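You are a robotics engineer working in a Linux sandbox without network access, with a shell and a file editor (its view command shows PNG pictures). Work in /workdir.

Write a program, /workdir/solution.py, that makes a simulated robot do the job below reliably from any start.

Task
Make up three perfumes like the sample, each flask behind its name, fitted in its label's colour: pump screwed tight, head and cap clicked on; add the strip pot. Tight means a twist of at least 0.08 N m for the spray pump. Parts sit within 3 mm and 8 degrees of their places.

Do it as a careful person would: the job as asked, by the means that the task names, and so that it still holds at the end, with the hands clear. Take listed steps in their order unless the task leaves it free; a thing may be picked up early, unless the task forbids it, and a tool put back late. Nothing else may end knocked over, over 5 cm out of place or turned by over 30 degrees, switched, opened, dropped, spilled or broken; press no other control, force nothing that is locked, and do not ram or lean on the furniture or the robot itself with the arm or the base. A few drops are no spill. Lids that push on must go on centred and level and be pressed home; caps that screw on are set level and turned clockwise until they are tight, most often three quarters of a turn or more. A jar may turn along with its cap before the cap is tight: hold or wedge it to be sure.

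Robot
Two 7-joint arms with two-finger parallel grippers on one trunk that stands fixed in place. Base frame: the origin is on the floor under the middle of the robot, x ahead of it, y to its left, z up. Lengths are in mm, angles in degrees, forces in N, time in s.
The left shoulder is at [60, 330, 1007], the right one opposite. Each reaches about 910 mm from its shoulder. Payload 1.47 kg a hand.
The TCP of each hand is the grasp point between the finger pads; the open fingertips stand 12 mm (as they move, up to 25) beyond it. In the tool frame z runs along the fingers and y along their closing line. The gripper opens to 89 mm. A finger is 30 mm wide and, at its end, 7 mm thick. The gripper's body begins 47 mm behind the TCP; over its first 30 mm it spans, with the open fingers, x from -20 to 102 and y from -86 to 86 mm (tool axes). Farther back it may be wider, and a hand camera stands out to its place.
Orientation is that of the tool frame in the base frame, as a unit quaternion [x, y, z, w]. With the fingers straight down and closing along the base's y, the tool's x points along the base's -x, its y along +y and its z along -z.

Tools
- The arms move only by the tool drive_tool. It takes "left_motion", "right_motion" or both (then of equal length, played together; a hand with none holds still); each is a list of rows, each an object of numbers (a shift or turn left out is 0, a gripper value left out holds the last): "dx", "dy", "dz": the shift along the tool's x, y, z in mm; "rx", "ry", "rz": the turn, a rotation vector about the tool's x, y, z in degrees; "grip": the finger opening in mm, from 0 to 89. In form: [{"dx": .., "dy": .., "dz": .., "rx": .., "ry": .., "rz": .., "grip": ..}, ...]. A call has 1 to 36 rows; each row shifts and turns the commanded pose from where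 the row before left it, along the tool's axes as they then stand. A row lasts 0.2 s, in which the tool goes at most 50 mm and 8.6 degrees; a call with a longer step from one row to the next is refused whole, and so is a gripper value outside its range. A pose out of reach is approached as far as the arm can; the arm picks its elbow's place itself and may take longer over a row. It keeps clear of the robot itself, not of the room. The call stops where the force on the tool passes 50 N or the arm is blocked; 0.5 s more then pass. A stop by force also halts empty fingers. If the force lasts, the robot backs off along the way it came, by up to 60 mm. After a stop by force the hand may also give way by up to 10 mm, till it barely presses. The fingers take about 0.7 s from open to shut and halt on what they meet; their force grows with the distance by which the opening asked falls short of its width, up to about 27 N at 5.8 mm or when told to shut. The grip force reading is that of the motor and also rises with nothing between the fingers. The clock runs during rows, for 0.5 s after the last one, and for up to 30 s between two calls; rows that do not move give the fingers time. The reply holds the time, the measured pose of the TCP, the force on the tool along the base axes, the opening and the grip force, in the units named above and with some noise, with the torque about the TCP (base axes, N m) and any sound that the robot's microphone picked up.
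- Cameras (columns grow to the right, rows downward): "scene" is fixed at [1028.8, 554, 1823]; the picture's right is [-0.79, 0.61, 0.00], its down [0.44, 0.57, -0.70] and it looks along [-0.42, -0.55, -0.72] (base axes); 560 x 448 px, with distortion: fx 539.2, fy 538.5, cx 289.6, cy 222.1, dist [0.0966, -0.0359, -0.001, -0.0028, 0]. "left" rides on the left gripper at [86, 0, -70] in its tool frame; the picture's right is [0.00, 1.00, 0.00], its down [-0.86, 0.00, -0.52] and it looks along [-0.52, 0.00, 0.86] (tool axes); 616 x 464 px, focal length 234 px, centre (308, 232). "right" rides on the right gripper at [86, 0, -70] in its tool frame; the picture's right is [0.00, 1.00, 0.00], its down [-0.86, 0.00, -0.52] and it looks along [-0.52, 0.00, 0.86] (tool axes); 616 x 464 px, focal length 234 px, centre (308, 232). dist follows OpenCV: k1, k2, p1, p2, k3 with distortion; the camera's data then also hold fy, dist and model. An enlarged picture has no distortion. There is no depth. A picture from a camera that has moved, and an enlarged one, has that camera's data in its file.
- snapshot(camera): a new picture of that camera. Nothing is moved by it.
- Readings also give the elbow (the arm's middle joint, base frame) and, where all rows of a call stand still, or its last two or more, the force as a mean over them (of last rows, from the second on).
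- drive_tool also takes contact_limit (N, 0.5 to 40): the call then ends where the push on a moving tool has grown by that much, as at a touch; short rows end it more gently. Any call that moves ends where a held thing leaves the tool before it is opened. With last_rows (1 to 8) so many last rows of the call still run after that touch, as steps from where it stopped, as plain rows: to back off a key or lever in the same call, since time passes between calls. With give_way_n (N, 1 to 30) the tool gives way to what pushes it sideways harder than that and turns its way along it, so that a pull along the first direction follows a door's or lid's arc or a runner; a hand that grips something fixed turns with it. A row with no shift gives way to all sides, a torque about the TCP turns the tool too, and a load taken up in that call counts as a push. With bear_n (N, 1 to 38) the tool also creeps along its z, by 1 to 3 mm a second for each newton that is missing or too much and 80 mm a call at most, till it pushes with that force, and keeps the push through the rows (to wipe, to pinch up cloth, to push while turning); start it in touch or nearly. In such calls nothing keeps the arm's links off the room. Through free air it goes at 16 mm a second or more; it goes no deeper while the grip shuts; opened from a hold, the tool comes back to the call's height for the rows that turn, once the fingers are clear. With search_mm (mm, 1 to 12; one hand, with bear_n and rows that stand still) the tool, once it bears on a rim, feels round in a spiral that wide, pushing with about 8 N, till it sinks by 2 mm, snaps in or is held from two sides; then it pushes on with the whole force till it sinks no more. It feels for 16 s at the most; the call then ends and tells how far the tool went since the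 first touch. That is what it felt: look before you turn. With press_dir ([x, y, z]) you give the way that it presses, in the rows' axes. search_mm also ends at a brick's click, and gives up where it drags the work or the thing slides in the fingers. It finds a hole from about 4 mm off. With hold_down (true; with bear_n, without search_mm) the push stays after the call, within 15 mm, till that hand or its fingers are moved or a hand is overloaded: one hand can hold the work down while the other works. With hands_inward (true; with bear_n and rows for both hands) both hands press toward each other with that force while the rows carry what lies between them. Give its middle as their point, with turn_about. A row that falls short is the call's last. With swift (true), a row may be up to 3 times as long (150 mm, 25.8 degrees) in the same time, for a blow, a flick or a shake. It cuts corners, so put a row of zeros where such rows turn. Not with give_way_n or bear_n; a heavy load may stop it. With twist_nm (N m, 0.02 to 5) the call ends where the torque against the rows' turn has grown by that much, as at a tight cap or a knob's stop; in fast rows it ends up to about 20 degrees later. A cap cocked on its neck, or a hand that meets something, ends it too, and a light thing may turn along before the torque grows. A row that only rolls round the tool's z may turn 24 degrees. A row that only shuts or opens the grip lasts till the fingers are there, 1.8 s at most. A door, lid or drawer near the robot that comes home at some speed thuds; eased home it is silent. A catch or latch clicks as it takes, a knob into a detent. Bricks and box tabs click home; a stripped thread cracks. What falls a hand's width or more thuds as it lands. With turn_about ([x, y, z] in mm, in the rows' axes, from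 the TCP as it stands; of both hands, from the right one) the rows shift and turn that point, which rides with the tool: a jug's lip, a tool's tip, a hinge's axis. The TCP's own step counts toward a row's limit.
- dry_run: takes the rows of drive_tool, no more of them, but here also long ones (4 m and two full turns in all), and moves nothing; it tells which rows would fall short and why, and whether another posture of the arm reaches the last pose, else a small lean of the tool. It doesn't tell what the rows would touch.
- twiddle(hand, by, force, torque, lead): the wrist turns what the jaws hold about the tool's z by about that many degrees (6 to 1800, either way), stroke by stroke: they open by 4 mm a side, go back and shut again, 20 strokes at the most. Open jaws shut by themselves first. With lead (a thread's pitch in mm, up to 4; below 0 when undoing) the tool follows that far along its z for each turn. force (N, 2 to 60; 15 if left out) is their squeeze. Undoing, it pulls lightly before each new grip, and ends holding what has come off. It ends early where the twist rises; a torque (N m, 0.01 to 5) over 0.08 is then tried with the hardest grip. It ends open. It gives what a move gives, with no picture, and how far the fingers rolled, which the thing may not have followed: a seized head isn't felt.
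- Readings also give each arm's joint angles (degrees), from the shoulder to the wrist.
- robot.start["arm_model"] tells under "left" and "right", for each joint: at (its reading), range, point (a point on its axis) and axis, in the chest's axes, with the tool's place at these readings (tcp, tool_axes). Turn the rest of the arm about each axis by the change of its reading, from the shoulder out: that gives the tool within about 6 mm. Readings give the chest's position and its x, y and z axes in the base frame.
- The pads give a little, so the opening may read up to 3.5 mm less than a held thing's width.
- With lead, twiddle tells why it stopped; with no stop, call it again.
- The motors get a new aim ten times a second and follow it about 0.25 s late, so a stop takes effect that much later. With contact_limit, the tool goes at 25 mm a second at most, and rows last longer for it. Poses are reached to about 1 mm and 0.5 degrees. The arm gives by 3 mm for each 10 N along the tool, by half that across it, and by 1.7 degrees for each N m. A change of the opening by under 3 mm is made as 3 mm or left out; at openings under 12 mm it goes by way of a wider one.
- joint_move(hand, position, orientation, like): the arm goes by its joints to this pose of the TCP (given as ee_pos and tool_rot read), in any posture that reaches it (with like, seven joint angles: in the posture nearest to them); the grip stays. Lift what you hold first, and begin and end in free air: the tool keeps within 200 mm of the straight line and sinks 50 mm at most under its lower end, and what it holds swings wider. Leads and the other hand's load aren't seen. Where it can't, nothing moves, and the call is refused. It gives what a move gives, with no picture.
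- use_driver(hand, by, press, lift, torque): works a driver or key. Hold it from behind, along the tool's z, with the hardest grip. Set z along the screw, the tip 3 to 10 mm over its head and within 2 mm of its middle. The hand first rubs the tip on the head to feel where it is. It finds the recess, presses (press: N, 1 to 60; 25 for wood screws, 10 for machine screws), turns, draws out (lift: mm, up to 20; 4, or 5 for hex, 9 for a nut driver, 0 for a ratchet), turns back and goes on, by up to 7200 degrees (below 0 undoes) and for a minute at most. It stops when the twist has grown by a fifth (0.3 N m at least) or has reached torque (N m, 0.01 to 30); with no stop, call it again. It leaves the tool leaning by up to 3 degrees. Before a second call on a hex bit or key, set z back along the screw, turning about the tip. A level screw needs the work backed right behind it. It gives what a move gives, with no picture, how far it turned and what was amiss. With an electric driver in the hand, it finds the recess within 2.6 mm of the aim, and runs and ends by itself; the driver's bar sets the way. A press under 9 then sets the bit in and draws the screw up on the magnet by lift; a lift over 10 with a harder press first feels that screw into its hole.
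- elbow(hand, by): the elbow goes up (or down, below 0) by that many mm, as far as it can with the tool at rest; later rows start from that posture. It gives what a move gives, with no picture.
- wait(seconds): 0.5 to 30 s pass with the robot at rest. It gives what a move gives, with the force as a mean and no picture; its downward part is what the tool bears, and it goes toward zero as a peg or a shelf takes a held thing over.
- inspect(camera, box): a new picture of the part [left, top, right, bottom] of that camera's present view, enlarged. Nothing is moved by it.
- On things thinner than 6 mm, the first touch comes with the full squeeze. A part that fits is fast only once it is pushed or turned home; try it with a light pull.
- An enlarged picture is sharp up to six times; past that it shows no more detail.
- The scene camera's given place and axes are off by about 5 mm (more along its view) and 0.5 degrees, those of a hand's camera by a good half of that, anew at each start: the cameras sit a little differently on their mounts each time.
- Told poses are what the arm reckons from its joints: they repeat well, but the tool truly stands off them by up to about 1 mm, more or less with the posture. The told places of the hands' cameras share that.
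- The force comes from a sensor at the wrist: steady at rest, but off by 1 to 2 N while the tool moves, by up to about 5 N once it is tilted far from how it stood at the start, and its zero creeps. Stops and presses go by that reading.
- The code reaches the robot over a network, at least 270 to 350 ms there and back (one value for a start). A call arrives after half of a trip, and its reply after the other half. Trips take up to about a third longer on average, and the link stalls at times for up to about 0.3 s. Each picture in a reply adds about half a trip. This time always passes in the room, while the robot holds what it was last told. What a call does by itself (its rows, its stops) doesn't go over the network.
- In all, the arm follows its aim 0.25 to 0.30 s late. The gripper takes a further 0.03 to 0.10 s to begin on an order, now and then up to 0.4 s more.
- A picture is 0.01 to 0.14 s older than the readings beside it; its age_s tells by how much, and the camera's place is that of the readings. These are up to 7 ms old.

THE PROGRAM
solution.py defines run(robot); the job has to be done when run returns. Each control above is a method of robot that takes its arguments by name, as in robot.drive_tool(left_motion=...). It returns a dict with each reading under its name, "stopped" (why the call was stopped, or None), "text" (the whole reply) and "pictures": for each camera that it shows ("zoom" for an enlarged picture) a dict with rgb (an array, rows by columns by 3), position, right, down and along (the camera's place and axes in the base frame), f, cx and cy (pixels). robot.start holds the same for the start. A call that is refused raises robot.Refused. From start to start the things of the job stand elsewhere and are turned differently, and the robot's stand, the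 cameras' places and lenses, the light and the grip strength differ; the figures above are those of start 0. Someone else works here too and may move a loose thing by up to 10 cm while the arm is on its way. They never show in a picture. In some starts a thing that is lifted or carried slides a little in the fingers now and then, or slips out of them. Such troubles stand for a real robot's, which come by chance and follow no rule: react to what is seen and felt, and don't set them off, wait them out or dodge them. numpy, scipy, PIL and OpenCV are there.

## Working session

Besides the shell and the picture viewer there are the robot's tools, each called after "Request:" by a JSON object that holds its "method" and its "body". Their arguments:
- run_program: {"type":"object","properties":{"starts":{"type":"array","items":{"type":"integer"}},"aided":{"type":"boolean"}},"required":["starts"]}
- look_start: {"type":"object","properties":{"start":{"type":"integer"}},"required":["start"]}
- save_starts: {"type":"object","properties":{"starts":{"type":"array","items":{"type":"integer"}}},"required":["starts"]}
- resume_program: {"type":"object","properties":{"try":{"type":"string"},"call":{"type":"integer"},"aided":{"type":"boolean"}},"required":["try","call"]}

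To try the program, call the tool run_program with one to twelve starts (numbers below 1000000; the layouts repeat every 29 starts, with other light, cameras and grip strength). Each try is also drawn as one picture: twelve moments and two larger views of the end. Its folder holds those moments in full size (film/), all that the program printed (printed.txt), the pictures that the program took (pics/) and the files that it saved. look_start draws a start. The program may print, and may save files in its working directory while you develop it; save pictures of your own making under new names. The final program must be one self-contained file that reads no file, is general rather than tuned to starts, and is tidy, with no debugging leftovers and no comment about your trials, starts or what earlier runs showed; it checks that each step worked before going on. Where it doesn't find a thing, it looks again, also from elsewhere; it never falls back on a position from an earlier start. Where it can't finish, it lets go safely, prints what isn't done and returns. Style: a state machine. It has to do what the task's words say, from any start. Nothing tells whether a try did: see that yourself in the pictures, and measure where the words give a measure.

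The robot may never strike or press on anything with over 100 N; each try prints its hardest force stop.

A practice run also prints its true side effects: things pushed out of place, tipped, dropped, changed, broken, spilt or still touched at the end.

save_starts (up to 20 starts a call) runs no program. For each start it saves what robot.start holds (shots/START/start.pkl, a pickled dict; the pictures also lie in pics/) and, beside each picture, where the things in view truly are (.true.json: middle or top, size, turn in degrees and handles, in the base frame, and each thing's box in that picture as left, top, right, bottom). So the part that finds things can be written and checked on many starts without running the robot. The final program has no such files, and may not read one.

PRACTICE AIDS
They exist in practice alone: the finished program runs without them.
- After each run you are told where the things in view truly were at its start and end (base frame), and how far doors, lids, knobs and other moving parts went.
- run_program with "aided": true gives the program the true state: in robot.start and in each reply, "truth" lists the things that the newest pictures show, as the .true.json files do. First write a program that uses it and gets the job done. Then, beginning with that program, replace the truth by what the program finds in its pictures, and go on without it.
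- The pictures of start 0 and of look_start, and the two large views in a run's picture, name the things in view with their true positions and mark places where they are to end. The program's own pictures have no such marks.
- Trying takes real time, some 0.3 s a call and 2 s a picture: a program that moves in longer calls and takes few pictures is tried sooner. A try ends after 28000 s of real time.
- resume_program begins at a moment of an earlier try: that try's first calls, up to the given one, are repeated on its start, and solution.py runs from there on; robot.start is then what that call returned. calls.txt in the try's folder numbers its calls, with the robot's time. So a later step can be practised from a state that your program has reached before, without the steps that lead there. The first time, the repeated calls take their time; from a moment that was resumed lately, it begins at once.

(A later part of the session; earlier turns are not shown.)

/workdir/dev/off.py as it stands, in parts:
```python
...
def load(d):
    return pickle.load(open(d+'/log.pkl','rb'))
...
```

```bash
cd /workdir/dev && cat p6_plan.py
```

```text
# ---------------------------------------------------------------- planning

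FINGER_PLAY = 4.0


@dataclass
class Grasps:
    """Ways to hold a part with the same tool axes (in the part's frame): TCP places and their costs."""
    R: np.ndarray
    width: float
    places: np.ndarray
    costs: np.ndarray


@lru_cache(maxsize=None)
def grasps_of(kind):
    """All the ways to hold a kind of part."""
    shape, ways = SHAPES[kind], []
    half = shape.half
    for turn, width in [(0, 2 * half[1])] + [(90, 2 * half[0])] * (not shape.round):
        tip = fingertip(width)
        middles = np.array([(x, 0, tip - depth) for x in range(-15, 16, 3) for depth in range(-15, 28, 2)])
        for lean in range(-170, 181, 10):
            R = rot(Z * turn) @ tool_axes(0, lean)
            line = middles[:, None] + np.linspace(-half[2], half[2], 21)[:, None] * R[2]
            on_pad = (abs(line[..., 0]) < 13.5) & (line[..., 2] < tip - 1.5) & (line[..., 2] > tip - 36)
            share = on_pad.mean(1) * half[2] / min(half[2], 11.0)
            offset = np.hypot(middles[:, 0], middles[:, 2] - (tip - 8))
            good = (share > 0.5) & (middles[:, 2] + (shape.corners @ R)[:, 2].min() > -27)
            costs = 5 * np.maximum(1 - share, 0) + 0.04 * abs(middles[:, 0]) + 0.03 * offset + 0.02 * (38 - width) * (turn > 0)
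            if good.any():
                ways.append(Grasps(R, width, -middles[good] @ R.T, costs[good]))
    if kind in ("pump", "cap"):
        # A lying one can also be pinched by its ends; a pump above its tube and stem.
        width, middle, short = (17.3, 1.65, 4.4) if kind == "pump" else (2 * half[2], 0.0, -5.0)
        across = np.arange(-12.0, 13, 3)
        places = np.c_[0 * across - fingertip(width) - short, across, 0 * across + middle]
        for side in (1, -1):
            ways.append(Grasps(np.array([side * Y, side * Z, X]).T, width, places, 4 + 0.1 * abs(across)))
    return ways


class Room:
    """Height maps of all that a hand has to keep clear of, leaving out one part."""

    def __init__(self, site, without=None):
        self.site = site
        self.heights = site.ground.copy()
        for part in site.parts:
            if part is not without and part.pose is not None:
                for piece in part.shape.pieces:
                    site.build(self.heights, part.pose(piece.corners))
        self.tight = cv2.dilate(self.heights, cv2.getStructuringElement(cv2.MORPH_ELLIPSE, (5, 5))) + 1.4
        self.wide = cv2.dilate(self.heights, cv2.getStructuringElement(cv2.MORPH_ELLIPSE, (17, 17))) + 4.0
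        self.wary = np.maximum(self.wide, site.clutter)

    def depth(self, heights, places, points):
        """For each place of the TCP, how deep the points about it lie under a map."""
        points = points[points[:, 2] + places[:, 2].min() < TABLE_Z + 130]
        spots = places.astype(np.float32)[:, None] + points
        return (self.site.height(heights, spots) - spots[..., 2]).max(1, initial=-100)

    def risk(self, places, R, opening):
        """For each place of the TCP, a cost of the hand's nearness to things; inf where it hits one."""
        fingers, rest = (points @ R.T.astype(np.float32) for points in hand_points(round(opening)))
        risk = np.where(self.depth(self.tight, places, fingers) > 0, np.inf, 0.0)
        free = np.isfinite(risk)
        if free.any():
            places = places[free]
            risk[free] = (np.where(self.depth(self.wide, places, rest) > 0, np.inf, 0.0)
                          + np.clip(self.depth(self.wide, places, fingers), 0, 7) * 0.3
                          + np.clip(self.depth(self.wary, places, rest) + 12, 0, 70) * 0.08)
        return risk

    def level(self, poses, opening, load):
        """The lowest height of the TCP at which hand and load pass over everything in these poses."""
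        points = np.vstack([*hand_points(round(opening)), load])
        return max(pose.p[2] + self.depth(self.wary, pose.p[None], points @ pose.R.T)[0] for pose in poses) + 10


@dataclass
class Plan:
    """How an arm takes a part from one pose to another; the poses are the part's."""
    cost: float
    arm: Arm
    grasp: Pose
    width: float
    start: Pose
    goal: Pose
    final: bool

    @property
    def opening(self):
        return self.width + 2 * FINGER_PLAY


def equivalents(part, pose):
    """The poses that look the same as this one."""
    if not part.shape.round:
        spins = (0, 180)
    elif abs(pose.R[2, 2]) > 0.7:
        spins = range(0, 360, 15)
    else:
        level = math.degrees(math.atan2(-pose.R[2, 1], -pose.R[2, 0]))
        spins = [level + side + roll for side in (0, 180) for roll in (0, -12, 12, -24, 24)]
    return [pose @ upright(np.zeros(3), spin) for spin in spins]


def access(room, arm, part, pose, ways, lean_cost=0.4):
    """For each set of grasps, the cost of each at this pose and the equivalent pose that gives it."""
    poses, result = equivalents(part, pose), []
    turns = np.array([p.R for p in poses])
    for grasps in ways:
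        Rs = turns @ grasps.R
        lean, slant = angle_between(Rs[..., 2], -Z), abs(Rs[:, 2, 1])
        places = pose.p + grasps.places @ turns.transpose(0, 2, 1)
        base = arm.strain(places.mean(1), Rs) + lean_cost * (lean / 30) ** 2 + 10 * slant
        base[(lean > 91) | (slant > 0.45)] = np.inf
        costs = np.full(places.shape[:2], np.inf)
        for k in np.argsort(base):
            if base[k] < min(20, costs.min() + 2):
                costs[k] = base[k] + room.risk(places[k], Rs[k], grasps.width + 2 * FINGER_PLAY)
        result.append((costs.min(0), [poses[k] for k in costs.argmin(0)]))
    return result


def combine(arm, ways, picks, puts, final):
    """The best plan for each set of grasps that serves at both ends."""
    plans = []
    for grasps, (pick_costs, starts), (put_costs, goals) in zip(ways, picks, puts):
        costs = grasps.costs + pick_costs + put_costs
        k = costs.argmin()
        if np.isfinite(costs[k]):
            plans.append(Plan(costs[k], arm, Pose(grasps.places[k], grasps.R), grasps.width, starts[k], goals[k], final))
    return plans


def resting_places(room, part, near, count=3):
    """Poses in which the part can be put down for a while, with room for the hand around it."""
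    site, half = room.site, part.shape.half
    flat = (room.heights < BOARD_Z + 1) & (site.clutter <= TABLE_Z)
    flat &= cv2.morphologyEx(site.ground, cv2.MORPH_GRADIENT, np.ones((3, 3))) == 0
    space = cv2.distanceTransform(flat.astype(np.uint8), cv2.DIST_L2, 3)
    spots = plan_points(site.board, np.arange(-65, 90, 10.0), np.arange(-420, 421, 10.0)).reshape(-1, 3)
    low, high = part.shape.corners[:, 2].min(), part.shape.corners[:, 2].max()
    clear = site.height(space, spots) - math.hypot((high - low) / 2, half[0])
    merit = np.where(clear > 3, np.minimum(clear, 35) - 0.04 * np.linalg.norm(spots - near, axis=1) - 0.06 * spots[:, 0], -np.inf)
    poses = []
    for _ in range(count):
        if np.isfinite(merit.max()):
            spot = vec(*spots[merit.argmax(), :2], site.height(site.ground, spots[merit.argmax()]))
            merit[np.linalg.norm(spots - spot, axis=1) < 110] = -np.inf
            if part.kind != "pump":
                poses += [upright(spot + Z * half[2], yaw) for yaw in ((0,) if part.shape.round else (0, 45, 90, 135))]
            if part.kind != "flask":
                lying = [Pose(spot + Z * half[0], rot(Z * yaw) @ LYING) for yaw in range(0, 360, 30)]
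                poses += [pose.shifted(-pose.R[:, 2] * (high + low) / 2) for pose in lying]
    if part.kind == "pump":
        holes = site.board(RACK + RACK_HOLES)
        poses += [upright(hole + Z * half[2]) for hole in holes if site.height(room.wide, hole) < RACK_Z + 6]
    return poses


def plan_moves(room, arms, part, target):
    """Plans that bring the part to the target, at once or by way of a resting place; best first."""
    ways = grasps_of(part.kind)
    lean_cost = {"head": 1.5, "cap": 0.8}.get(part.kind, 0.4)
    picks = {arm: access(room, arm, part, part.pose, ways) for arm in arms}
    puts = {arm: access(room, arm, part, target, ways, lean_cost) for arm in arms}
    plans = [plan for arm in arms for plan in combine(arm, ways, picks[arm], puts[arm], True)]
    if min([plan.cost for plan in plans], default=np.inf) > 11:
        for rest in resting_places(room, part, (part.pose.p + target.p) / 2):
            there = {arm: access(room, arm, part, rest, ways) for arm in arms}
            onward = [plan.cost for arm in arms for plan in combine(arm, ways, there[arm], puts[arm], True)]
            first = [plan for arm in arms for plan in combine(arm, ways, picks[arm], there[arm], False)]
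            if onward and first:
                plans.append(min(first, key=lambda plan: plan.cost))
                plans[-1].cost += min(onward) + 1
    return sorted(plans, key=lambda plan: plan.cost)


def plan_aside(room, arms, part, away_from):
    """Plans that move the part to a resting place away from a point; best first."""
    ways, plans = grasps_of(part.kind), []
    picks = {arm: access(room, arm, part, part.pose, ways) for arm in arms}
    for rest in resting_places(room, part, part.pose.p, 4):
        if np.linalg.norm(rest.p - away_from) > 90 and (rest.R[2, 2] > 0.7 or not part.standing):
            plans += [plan for arm in arms for plan in combine(arm, ways, picks[arm], access(room, arm, part, rest, ways), False)]
    return sorted(plans, key=lambda plan: plan.cost)


def plan_stroke(room, arms, pump):
    """The arm, its first pose and the sweep of a clockwise stroke about the pump's axis."""
    options = []
    for arm, lean in itertools.product(arms, (0, 8, 16, 24, 32)):
        R, width = tool_axes(0, lean), 2 * pump.shape.half[0]
        corner = R @ vec(-15.5 if lean else 0, 0, fingertip(width))
        tip = R @ vec(-lean / 5, 0, fingertip(width) - 8)
        place = vec(-tip[0], 0, -corner[2] - pump.shape.half[2] + 2.2)
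        poses = [upright(pump.pose.p, -spin) @ Pose(place, R) for spin in range(0, 360, 15)]
        costs = np.array([arm.strain(p.p, p.R) + room.risk(p.p[None], p.R, width + 2 * FINGER_PLAY)[0] for p in poses])
        for first, steps in itertools.product(range(24), (4, 6, 8, 10)):
            cost = np.roll(costs, -first)[:steps + 1].max() + lean / 8 - steps / 5
            if np.isfinite(cost):
                options.append((cost, arm, poses[first], 15 * steps))
    return [option[1:] for option in sorted(options, key=lambda option: option[0])]


def plan_look(room, arm, point, sight, distance=225.0):
    """TCP poses that show the point from about the direction of sight; best first."""
    inward = unit((arm.shoulder - point) * (1, 1, 0))
    options = []
    for yaw, lean in itertools.product(range(-90, 91, 30), range(0, 51, 10)):
        R = tool_axes(heading(-inward) + yaw, lean)
        for give in (0, 0.2, 0.4, 0.7):
            direction = unit(sight + give * inward)
            right, down, along = -direction @ R @ CAMERA.R
            if abs(right) < 0.7 * along and -0.75 * along < down < 0.1 * along:
                pose = Pose(point + distance * direction - R @ CAMERA.p, R)
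                cost = arm.strain(pose.p, R) + 8 * give + 3 * (1 - along) + arm.aim.turn_to(pose) / 90
                options.append((cost + room.risk(pose.p[None], R, arm.opening)[0], pose))
    return [pose for cost, pose in sorted(options, key=lambda option: option[0]) if np.isfinite(cost)]
```

```bash
cd /workdir/dev && cat e9.py dbg.py off.py t5.py t8.py build.sh; ls
```

```text
def run(robot):
    robot=Spy(robot); rd=dict(robot.start)
    L,R=Arm(robot,'left',rd),Arm(robot,'right',rd)
    park=lambda a: Pose(vec(430,a.shoulder[1],1060),tool_axes(0,0))
    R.go(park(R))
    L.go(viewpoint(vec(580,100,790),330,0,31,0))
    TAG[0]='wide'; S=spot_stand(L.picture(zoom=1.0))
    print('stand',S.p,heading(S.R[:,0]))
    B=S.p+[23,0,-22]
    for a,sg in((L,1),(R,-1)):
        TAG[0]='stand'; a.grip(30)
        c=S.p+[0,sg*25,0]; b=heading(c-a.shoulder)
        for yaw,leans,d in((0,(20,31,40),200),(-45,(20,31,40),170),(45,(20,31,40),170),(-sg*85,(10,20,31,40),190),(sg*85,(10,20,31,40),190)):
            opts=[viewpoint(c,d,b+yaw,l,12) for l in leans]
            g=min(opts,key=a.strain)
            if a.strain(g)>6 or not a.can_follow([g]): print('skip',a.name,yaw,a.strain(g)); continue
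            a.go(g); a.picture((308,175),1.33)
        TAG[0]='survey'; a.grip(88)
        for dx,dy in((-60,150),(-60,300),(-150,230)):
            g=viewpoint(B+[dx,sg*dy,0],300,0,31,0)
            a.go(g); a.picture((308,145),1.6)
        TAG[0]='close'
        seen={(t['name'],tuple(np.round(np.array(t['centre'])/6))):t for e in LOG[-3:] for t in e['truth']}
        done=[]
        for t in seen.values():
            p=np.array(t['centre'])
            mine=any(k in t['name'] for k in(('flask',) if sg>0 else ('spray pump','spray head','strip')))
            if mine and all(np.linalg.norm(p-q)>8 for q in done):
                done.append(p); b=heading(p-a.shoulder); TAG[0]='close %s %d %d %d'%(t['name'],*p)
                lying=t.get('tilt',0)>20
                for yaw,lean,up in ((0,31,0),(-50,10,0),(50,10,0)) if lying else ((0,31,0),):
                    for dl,du in((0,0),(0,15),(0,30),(10,35)):
                        g=viewpoint(p,215,b+yaw,lean+dl,up+du)
                        if a.strain(g)<6 and g.p[2]>885 and a.can_follow([g]): a.go(g); a.look_at(p,55); break
        a.go(park(a))
    save_log(S=S.p)

import pickle
LOG=[]; TAG=['']
class Spy:
    def __init__(s,robot):
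        s.r=robot; s.start=robot.start; s.Refused=robot.Refused; s.last=robot.start
    def __getattr__(s,name):
        def call(**kw):
            r=getattr(s.r,name)(**kw)
            if 'time_s' in r: s.last=r
            if r.get('pictures'):
                LOG.append(dict(tag=TAG[0],hand=kw.get('camera'),pic=list(r['pictures'].values())[0],truth=r.get('truth'),read={k:v for k,v in s.last.items() if k not in('pictures','text','truth','arm_model')}))
            return r
        return call
def save_log(**kw):
    pickle.dump(dict(log=LOG,**kw),open('log.pkl','wb'))
import glob,pickle,sys,time,os
src=''.join(open(f).read() for f in sorted(glob.glob('/workdir/dev/p[0-9]*.py')))
exec(compile(src,'sol','exec'))
np.set_printoptions(precision=2,suppress=True,linewidth=160)
def load(d):
    return pickle.load(open(d+'/log.pkl','rb'))
def mkview(e,mount=np.zeros(6),white=np.full(3,170.)):
    h=e['hand']; r=e['read']
    return View(e['pic'],Pose(np.array(r[h+'_ee_pos']),Rotation.from_quat(r[h+'_tool_rot']).as_matrix()),r[h+'_opening'],mount,white)
DIRS=sorted(glob.glob('/workdir/runs/015*'))+['/workdir/runs/014_start4']

def views(d,sel=lambda e:True):
    cal=pickle.load(open('/workdir/dev/cal.pkl','rb')); out=[]
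    for i,e in enumerate(load(d)['log']):
        if sel(e):
            m,p,yaw,w=cal[d,e['hand']]; v=mkview(e,m,w); v.tag=e['tag']; v.truth=e['truth']; v.stand=upright(p,yaw); v.hand=e['hand']; v.i=i; out.append(v)
    return out
def D(s): return [d for d in DIRS if d.endswith('start%d'%s)][0]
def sheet(ims,cols,sc=1.0,name='m'):
    h=max(i.shape[0] for i in ims); w=max(i.shape[1] for i in ims)
    ims=[cv2.resize(cv2.copyMakeBorder(np.ascontiguousarray(i),0,h-i.shape[0],0,w-i.shape[1],0),None,fx=sc,fy=sc,interpolation=cv2.INTER_AREA) for i in ims]
    while len(ims)%cols: ims.append(np.zeros_like(ims[0]))
    cv2.imwrite('/workdir/v/%s.png'%name,np.vstack([np.hstack(ims[i:i+cols]) for i in range(0,len(ims),cols)])[...,::-1])
from off import *
def mkparts():
    P=[Part('flask',g+' glass',n+' flask') for g,n in(('yellow','iris'),('blue','cedar'),('pink','rose'))]
    P+=[Part(k,c,c+' '+k) for k in('pump','head','cap') for c in('gold','black','red')]
    return P+[Part('pot','pink','strip pot'),Part('sample','green glass','sample')]
def draw(v,parts):
    im=np.clip(v.rgb*1.2,0,255).astype(np.uint8).copy()
    for p in parts:
        if p.pose is None: continue
        for piece,pts,t in p.outline(v,p.pose,1.0,p.mirrors(p.pose)):
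            for q in v.project(p.pose(pts)): 
                if 0<=q[0]<im.shape[1]-1 and 0<=q[1]<im.shape[0]-1: im[int(q[1]+.5),int(q[0]+.5)]=(0,255,0)
    return im
def truth_of(vs,p):
    T=[t for v in vs for t in v.truth if (p.kind in t['name'] or p.kind=='pot' and 'strip' in t['name']) and 'nail' not in t['name'] and (p.kind!='flask' or t['name']==p.name)]
    c=p.pose(np.r_[0,0,(p.shape.corners[:,2].min()+p.shape.corners[:,2].max())/2])
    if not T: return None
    t=min(T,key=lambda t:np.linalg.norm(np.array(t['centre'])-c)); return c-np.array(t['centre'])
if __name__=='__main__':
  ims=[]
  for s in map(int,sys.argv[1:]):
    allv=views(D(s)); vs=[v for v in allv if v.tag=='survey']; t0=time.time()
    for v in vs: v.hide_behind([])
    stand=Pose((vs[0].stand.p+vs[-1].stand.p)/2,vs[0].stand.R)
    board=find_board(vs,stand); site=Site(stand,board); site.parts=mkparts()
    for v in vs: v.hide_behind(site.tops)
    offers=site.search(site.parts,vs,board.p+[50,0,0],(190,470))
    print(s,'board',board.p-stand.p,'%.2f t %.1f'%(heading(board.R[:,0]),time.time()-t0))
    o=[]
    for p in site.parts:
        mine=sorted([(sc,q) for sc,q,pp in offers if pp is p],key=lambda a:-a[0])
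        if p.pose is None: o.append('%s MISSING %s'%(p.name,[round(float(m[0]),2) for m in mine[:2]])); continue
        sc=[m[0] for m in mine if m[1] is p.pose][0]
        far=[m[0] for m in mine if np.linalg.norm(m[1].p-p.pose.p)>15]
        if far and far[0]>sc-0.15: o.append('!'+str([(m[1].p-board.p).round() for m in mine if m[0]==far[0]][0]))
        e=truth_of(allv,p)
        o.append('%s%s %.2f/%.2f%s'%(p.name[:3]+p.kind[:2],'' if p.standing else 'L',sc,far[0] if far else 0,'' if e is None or abs(e).max()<1.6 else str(e.round(1))))
    print('   ',' '.join(o))
    ims+=[draw(vs[0],site.parts),draw(vs[4],site.parts)]
  sheet(ims[:6],3,1)
from t5 import *
class FakeRobot: start=pickle.load(open('/workdir/shots/0/start.pkl','rb'))
arms=[Arm(FakeRobot,n,dict(FakeRobot.start)) for n in('left','right')]
def getsite(s):
    f='/tmp/site%d.pkl'%s
    allv=views(D(s)); vs=[v for v in allv if v.tag=='survey']
    for v in vs: v.hide_behind([])
    stand=Pose((vs[0].stand.p+vs[-1].stand.p)/2,vs[0].stand.R)
    site=Site(stand,find_board(vs,stand)); site.parts=mkparts()
    for v in vs: v.hide_behind(site.tops)
    if os.path.exists(f):
        for p,q in zip(site.parts,pickle.load(open(f,'rb'))): p.pose=Pose(*q)
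    else:
        site.search(site.parts,vs,site.board.p+[50,0,0],(190,470)); pickle.dump([(p.pose.p,p.pose.R) for p in site.parts],open(f,'wb'))
    site.note_clutter(vs); return site
def desc(pl):
    a,b=pl.start@pl.grasp,pl.goal@pl.grasp; f=lambda h:'%d/%d'%(angle_between(h.R[:,2],-Z),pl.arm.roll(h))
    return '%s%.1f %s>%s%s%s'%(pl.arm.name[0],pl.cost,f(a),f(b),'' if pl.final else ' REST',' AX' if abs(pl.grasp.R[2,1])>.9 else '')
if __name__=='__main__':
  for s in map(int,sys.argv[1:]):
    site=getsite(s); o=[]; t0=time.time()
    for i,p in enumerate(site.parts[:13]):
        z=dict(flask=12,pump=51.3,head=62,cap=57,pot=11)[p.kind]
        T=site.stand@upright((POT_POCKET if p.kind=='pot' else POCKETS[i%3])+Z*z)
        for rep in range(3):
            room=Room(site,p); pl=plan_moves(room,arms,p,T)
            o.append('%s%s:%s'%(p.kind[:2],'' if p.standing else 'L',desc(pl[0]) if pl else 'NONE'))
            if not pl or pl[0].final: break
            p.pose=pl[0].goal
        p.pose=T
        if p.kind=='pump':
            p.pose=T.shifted(-6*Z); st=plan_stroke(Room(site,p),arms,p); o.append('[%s %d %d]'%(st[0][0].name[0],angle_between(st[0][1].R[:,2],-Z),st[0][2]) if st else '[NONE]')
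    print(s,'t%.0f'%(time.time()-t0),' | '.join(o))
#!/bin/bash
cd /workdir/dev; cat p[0-9]*.py "$@" > ../solution.py; python3 -m py_compile ../solution.py
a1.py
a2.py
a3.py
a4.py
build.sh
cal.pkl
dbg.py
e1.py
e2.py
e3.py
e4.py
e5.py
e6.py
e7.py
e8.py
e9.py
lib0.py
off.py
p0_base.py
p1_arm.py
p2_view.py
p3_stand.py
p4_things.py
p5_site.py
p6_plan.py
t1.py
t2.py
t3.py
t4.py
t5.py
t6.py
t7.py
t8.py
vis0.py
```

View /workdir/start0/pics/000_scene.png

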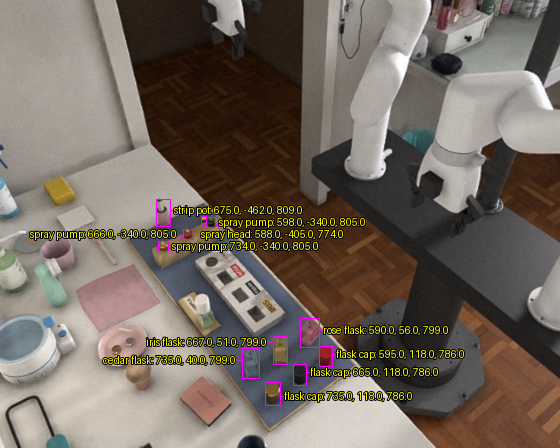

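```bash
cd /workdir && cat lg2.py; python3 - <<'E'
import pickle
L=pickle.load(open('runs/015_start30/log.pkl','rb'))['log']
for i,e in enumerate(L): print(i,e['hand'],e['tag'],e['pic']['rgb'].shape)
E
python3 lg2.py 3 0.8 "015:30:1,11,12,16,17,18" 2>&1 | tail -1
```

```text
import sys,pickle,cv2,glob,numpy as np
# lg2.py cols scale run:start:idx|tagsubstring ...
cols=int(sys.argv[1]); sc=float(sys.argv[2]); ims=[]
for a in sys.argv[3:]:
    r,s,sel=a.split(':'); L=pickle.load(open(glob.glob(f'runs/{r}_start{s}/log.pkl')[0],'rb'))['log']
    idx=[]
    for q in sel.split(','):
        idx+=[int(q)%len(L)] if q.lstrip('-').isdigit() else [i for i,e in enumerate(L) if q in e['tag']+' '+str(e['hand'])]
    for i in idx:
        p=L[i]['pic']['rgb']; im=cv2.copyMakeBorder(p,0,max(0,464-p.shape[0]),0,max(0,616-p.shape[1]),0)[:464,:616,::-1]
        im=cv2.resize(im,None,fx=sc,fy=sc,interpolation=cv2.INTER_AREA)
        ims.append(cv2.putText(im,f"{s}/{i} {L[i]['tag']}",(4,14),0,0.45,(0,255,255),1))
while len(ims)%cols: ims.append(np.zeros_like(ims[0]))
cv2.imwrite('v/m.png',np.vstack([np.hstack(ims[i:i+cols]) for i in range(0,len(ims),cols)]))
0 left wide (464, 616, 3)
1 left stand (464, 616, 3)
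2 left stand (464, 616, 3)
3 left stand (464, 616, 3)
4 left stand (464, 616, 3)
5 left stand (464, 616, 3)
6 left survey (464, 616, 3)
7 left survey (464, 616, 3)
8 left survey (464, 616, 3)
9 left close iris flask 648 195 799 (464, 616, 3)
10 left close cedar flask 736 190 799 (464, 616, 3)
11 left close rose flask 596 190 799 (464, 616, 3)
12 left close flask cap 736 268 786 (464, 616, 3)
13 left close flask cap 666 268 786 (464, 616, 3)
14 left close flask cap 605 256 782 (464, 616, 3)
15 left close flask cap 605 256 782 (464, 616, 3)
16 left close flask cap 605 256 782 (464, 616, 3)
17 right stand (464, 616, 3)
18 right stand (464, 616, 3)
19 right stand (464, 616, 3)
20 right stand (464, 616, 3)
21 right stand (464, 616, 3)
22 right survey (464, 616, 3)
23 right survey (464, 616, 3)
24 right survey (464, 616, 3)
25 right close strip pot 650 -304 809 (464, 616, 3)
26 right close spray pump 733 -190 805 (464, 616, 3)
27 right close spray pump 611 -163 779 (464, 616, 3)
28 right close spray pump 611 -163 779 (464, 616, 3)
29 right close spray pump 611 -163 779 (464, 616, 3)
30 right close spray pump 665 -190 805 (464, 616, 3)
```

View /workdir/v/m.png

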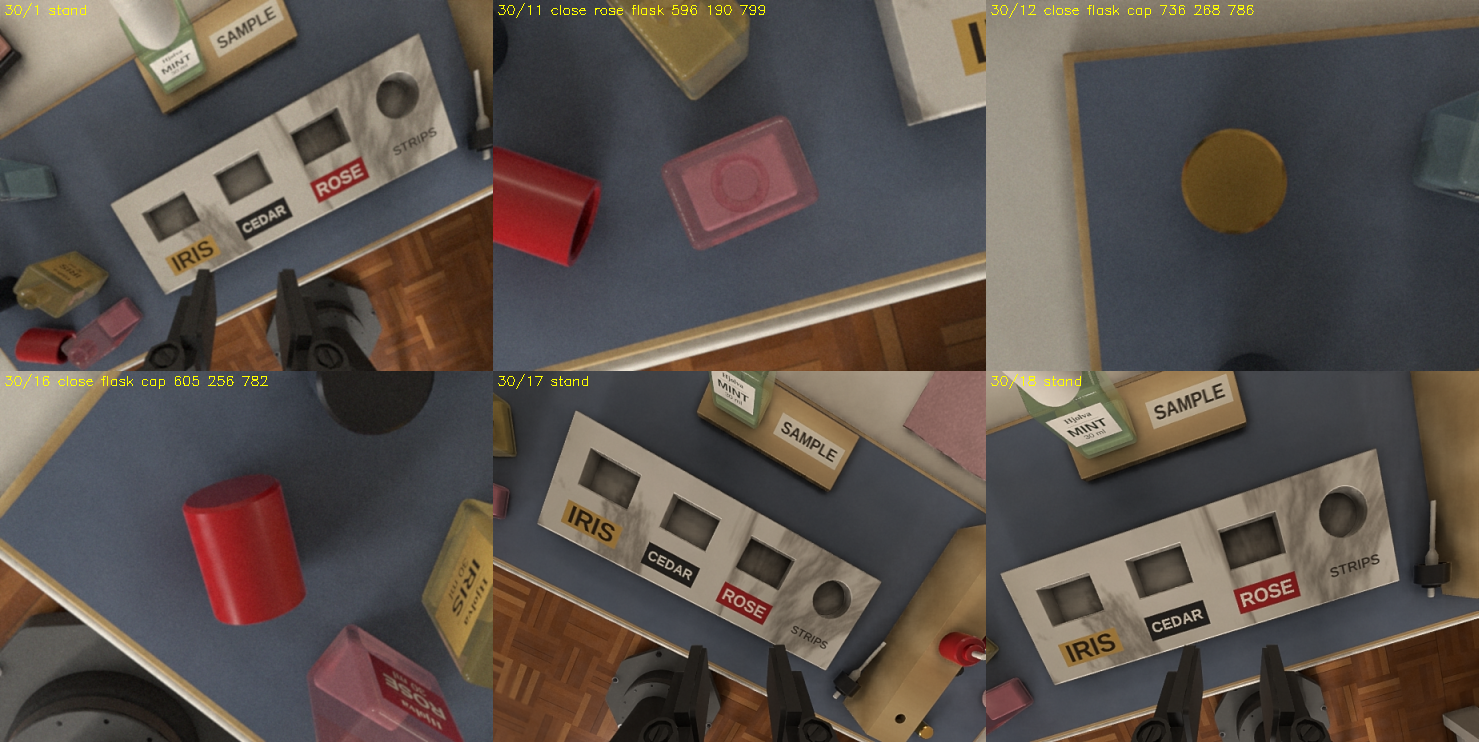

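```bash
cd /workdir && python3 lg2.py 3 0.8 "015:30:6,9,10,22,27,25" >/dev/null; cp v/m.png v/m2.png; python3 lg2.py 3 0.8 "015:30:1,11,12,16,17,18"
```

```text
(no output)
```

View /workdir/v/m2.png

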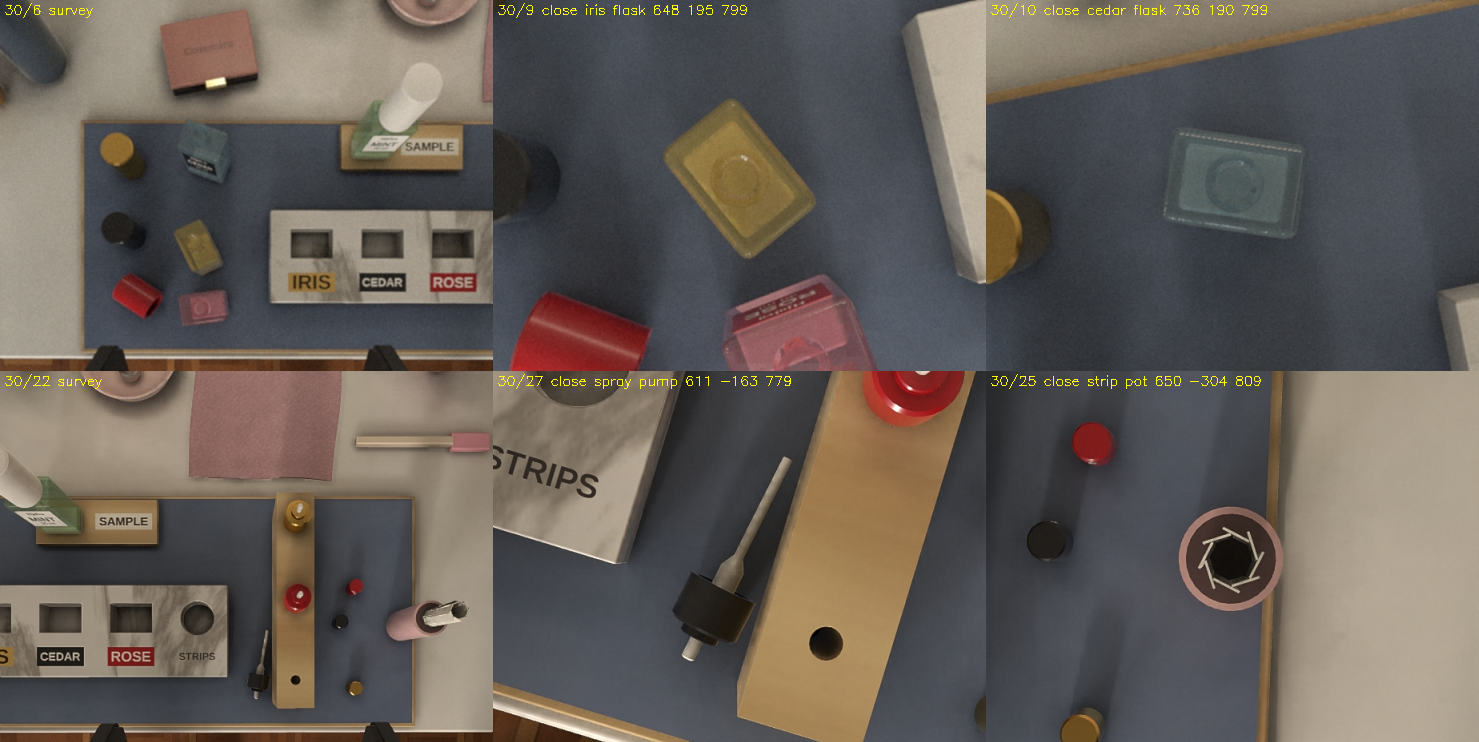

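```bash
cd /workdir/dev && python3 - <<'E'
import pickle
r=pickle.load(open('/workdir/shots/0/start.pkl','rb'))
print(list(r.keys()))
E
grep -h -m3 -i "snap" ../runs/0*/printed.txt | head -5 | cut -c1-600; ls ../runs | tail -20 | tr '\n' ' '; head -c 600 ../runs/015_start30/calls.txt
```

```text
['stopped', 'text', 'time_s', 'left_ee_pos', 'left_tool_rot', 'left_contact_force', 'left_moment', 'left_opening', 'left_grip_force', 'left_joint angles', 'left_elbow', 'right_ee_pos', 'right_tool_rot', 'right_contact_force', 'right_moment', 'right_opening', 'right_grip_force', 'right_joint angles', 'right_elbow', 'chest position', 'chest axes', 'pictures', 'arm_model']
bear r [605.8  43.4 873.2] F [-3.4, -2.8, 12.4] M [-0.01, 0.02, 0.0] w 13.7 27.9 t 179.6 heard: snap
press r [605.6  43.  873.1] F [-0.6, -0.9, 1.0] M [0.03, 0.0, 0.01] w 13.7 27.7 t 178.8 heard: snap stopped in row 23 (right hand): the force on the tool change
press l [608.1  42.  871.4] F [0.5, 0.6, 1.9] M [-0.05, -0.06, 0.01] w 28.9 27.5 t 230.7 heard: snap stopped in row 14 (left hand): the force on the tool changed
press r [603.   43.1 873.4] F [0.1, -0.7, 0.8] M [-0.04, 0.03, 0.01] w 13.7 27.7 t 183.0 heard: snap stopped in row 19 (right hand): the force on the tool change
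008_start6 009_start10 010_start6 011_start6 012_start6 013_start6 014_start1 014_start4 015_start30 015_start35 015_start37 015_start39 015_start41 015_start45 015_start48 015_start49 015_start50 015_start52 015_start54 015_start55 1 5.3 s drive_tool
2 10.8 s drive_tool
3 11.1 s inspect
4 12.9 s drive_tool
5 13.3 s dry_run
6 15.1 s drive_tool
7 15.6 s inspect
8 16.0 s dry_run
9 18.2 s drive_tool
10 18.5 s inspect
11 19.0 s dry_run
12 22.2 s drive_tool
13 22.6 s inspect
14 23.1 s dry_run
15 27.6 s drive_tool
16 27.9 s inspect
17 28.4 s dry_run
18 33.6 s drive_tool
19 34.0 s inspect
20 35.6 s drive_tool
21 38.1 s drive_tool
22 38.4 s inspect
23 40.2 s drive_tool
24 40.6 s inspect
25 42.2 s drive_tool
26 42.5 s inspect
27 43.0 s dry_run
28 45.4 s drive_tool
29 45.8 s inspect
30 46.3 s dry_run
31 47.9 s drive_tool
32 48.3 s 
```

```bash
cd /workdir/dev && cat lib0.py | head -90; sed -n 1,60p e8.py
```

```text
import math, time, json, pickle
import numpy as np
from scipy.spatial.transform import Rotation as Rot

def rotv(v):
    return Rot.from_rotvec(np.asarray(v, float), degrees=True).as_matrix()
def tool(psi=0.0, th=0.0):
    return rotv([0,0,psi]) @ rotv([0,-th,0]) @ np.diag([1.0,-1.0,-1.0])
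CAM = np.array([86.0,0,-70]); ALONG=np.array([-0.517,0,0.856]); DN=np.array([-0.856,0,-0.517])
def tip(w): return 12+math.sqrt(55**2-(w/2-9)**2)-42.04

class Bot:
    def __init__(s, robot):
        s.r = robot; s.last = robot.start; s.log=[]; s.truth={}; s.v=False
        s.note(robot.start)
    def note(s, r):
        for t in r.get('truth',[]) if isinstance(r.get('truth'),list) else r.get('truth',{}).get('things',[]):
            s.truth.setdefault(t['name'],[])
            s.truth[t['name']]=[u for u in s.truth[t['name']] if np.linalg.norm(np.subtract(u['centre'],t['centre']))>8]+[t]
    def pose(s, h):
        return np.array(s.last[h+'_ee_pos'], float), Rot.from_quat(s.last[h+'_tool_rot']).as_matrix()
    def rows(s, p0, R0, p1, R1, step=40, turn=8.0, spin=None):
        rv = Rot.from_matrix(R0.T @ R1).as_rotvec(degrees=True)
        n = max(1, math.ceil(np.linalg.norm(p1-p0)/step), math.ceil(np.linalg.norm(rv)/turn))
        out = []
        for k in range(n):
            d = (R0 @ rotv(rv*k/n)).T @ ((p1-p0)/n)
            out.append(dict(dx=float(d[0]), dy=float(d[1]), dz=float(d[2]), rx=float(rv[0]/n), ry=float(rv[1]/n), rz=float(rv[2]/n)))
        return out
    def drive(s, h, rows, **kw):
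        s.last = s.r.drive_tool(**{h+'_motion': rows}, **kw)
        return s.last
    def show(s,h,tag=''):
        L=s.last; p,R=s.pose(h)
        extra=[l for l in L['text'].split('\n') if not l.startswith(('left','right','chest','time_s'))]
        print(tag,h[0],p,'F',L[h+'_contact_force'],'M',L[h+'_moment'],'w',L[h+'_opening'],L[h+'_grip_force'],'t',L['time_s'],*[x[:60] for x in extra])
    def unwind(s):
        s.last=s.r.drive_tool(left_motion=[dict(rz=-20.0)]*9,right_motion=[dict(rz=20.0)]*9)
    def move(s, h, p, R=None, step=40, turn=8.0, grip=None, **kw):
        p0, R0 = s.pose(h)
        if R is None: R = R0
        p = np.asarray(p, float)
        rows = s.rows(p0, R0, p, R, step, turn)
        if grip is not None: rows[0]['grip'] = grip
        for i in range(0, len(rows), 36):
            s.drive(h, rows[i:i+36], **kw)
            if s.last['stopped']: break
        q, Q = s.pose(h)
        e=Rot.from_matrix(Q@R.T).as_rotvec(degrees=True)
        if s.v or (not kw and (s.last['stopped'] or np.linalg.norm(q-p)>3 or np.linalg.norm(e)>1.5)):
            print('move', h, np.round(p,1), 'err', np.round(q-p,1), np.round(e,1), 'F', s.last[h+'_contact_force'], s.last['stopped'], s.last[h+'_joint angles'])
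        return s.last
    def grip(s,h,w):
        return s.drive(h,[dict(grip=float(w))])
    def keep(s,h,r,key,tag):
        s.note(r)
        s.log.append(dict(tag=tag,hand=h,pic=r['pictures'][key],truth=r.get('truth'),read={k:v for k,v in s.last.items() if k not in('pictures','text','truth','arm_model')}))
        return r
    def snap(s,h,tag=''):
        return s.keep(h,s.r.snapshot(camera=h),h,tag)
    def box(s,h,box,tag=''):
        return s.keep(h,s.r.inspect(camera=h, box=box),'zoom',tag)
    def zoom(s, h, pt, k=4, tag=''):
        p, R = s.pose(h)
        c = p + R @ CAM
        v = R.T @ (np.asarray(pt,float) - c)
        z = v @ ALONG
        u = 308 + 234*v[1]/z; w = 232 + 234*(v @ DN)/z
        a, b = 308/k, 232/k
        u = min(max(u,a),616-a); w = min(max(w,b),464-b)
        return s.box(h,[int(u-a), int(w-b), int(u+a), int(w+b)],tag)
    def look(s,h,pt,dist,psi,th,up=0.0):
        R=tool(psi,th); d=ALONG-math.tan(math.radians(up))*DN; d/=np.linalg.norm(d)
        s.move(h,np.asarray(pt,float)-R@(CAM+d*dist),R)
    def save(s):
        pickle.dump(dict(log=s.log,truth=s.truth),open('log.pkl','wb'))
def tell(b,h,*names):
    b.snap(h,'chk')
    print('   truth',[(t['name'],t['centre'],t['yaw'],t['tilt'],t['foot_top_z']) for t in b.log[-1]['truth'] if any(n in t['name'] for n in names) and t['centre'][2]>812 and 'sample' not in t['name']])
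def run(robot):
    b = Bot(robot)
    P=np.array([604.5,42.5])
    h='right'
    for off in (3.5,2.7,2.0,1.4,0.8):
        for k in range(4):
            b.move(h,[P[0]-off,P[1],883],tool(0,0))
            if np.linalg.norm(b.pose(h)[0][:2]-P+[off,0])<0.45: break
        b.show(h,'over%.1f %d'%(off,k)); tell(b,h,'head','pump')
        b.drive(h,[dict(dz=1.0)]*20,contact_limit=4); b.show(h,'touch');tell(b,h,'head','pump')
        b.drive(h,[dict(dz=1.0)]*25,contact_limit=14); b.show(h,'press'); tell(b,h,'head','pump')
        if 'snap' in b.last['text']: break
        b.drive(h,[dict(dz=-4.0)])
    b.grip(h,30); p,R=b.pose(h); b.move(h,p+[0,0,40]);  tell(b,h,'head','pump')
```

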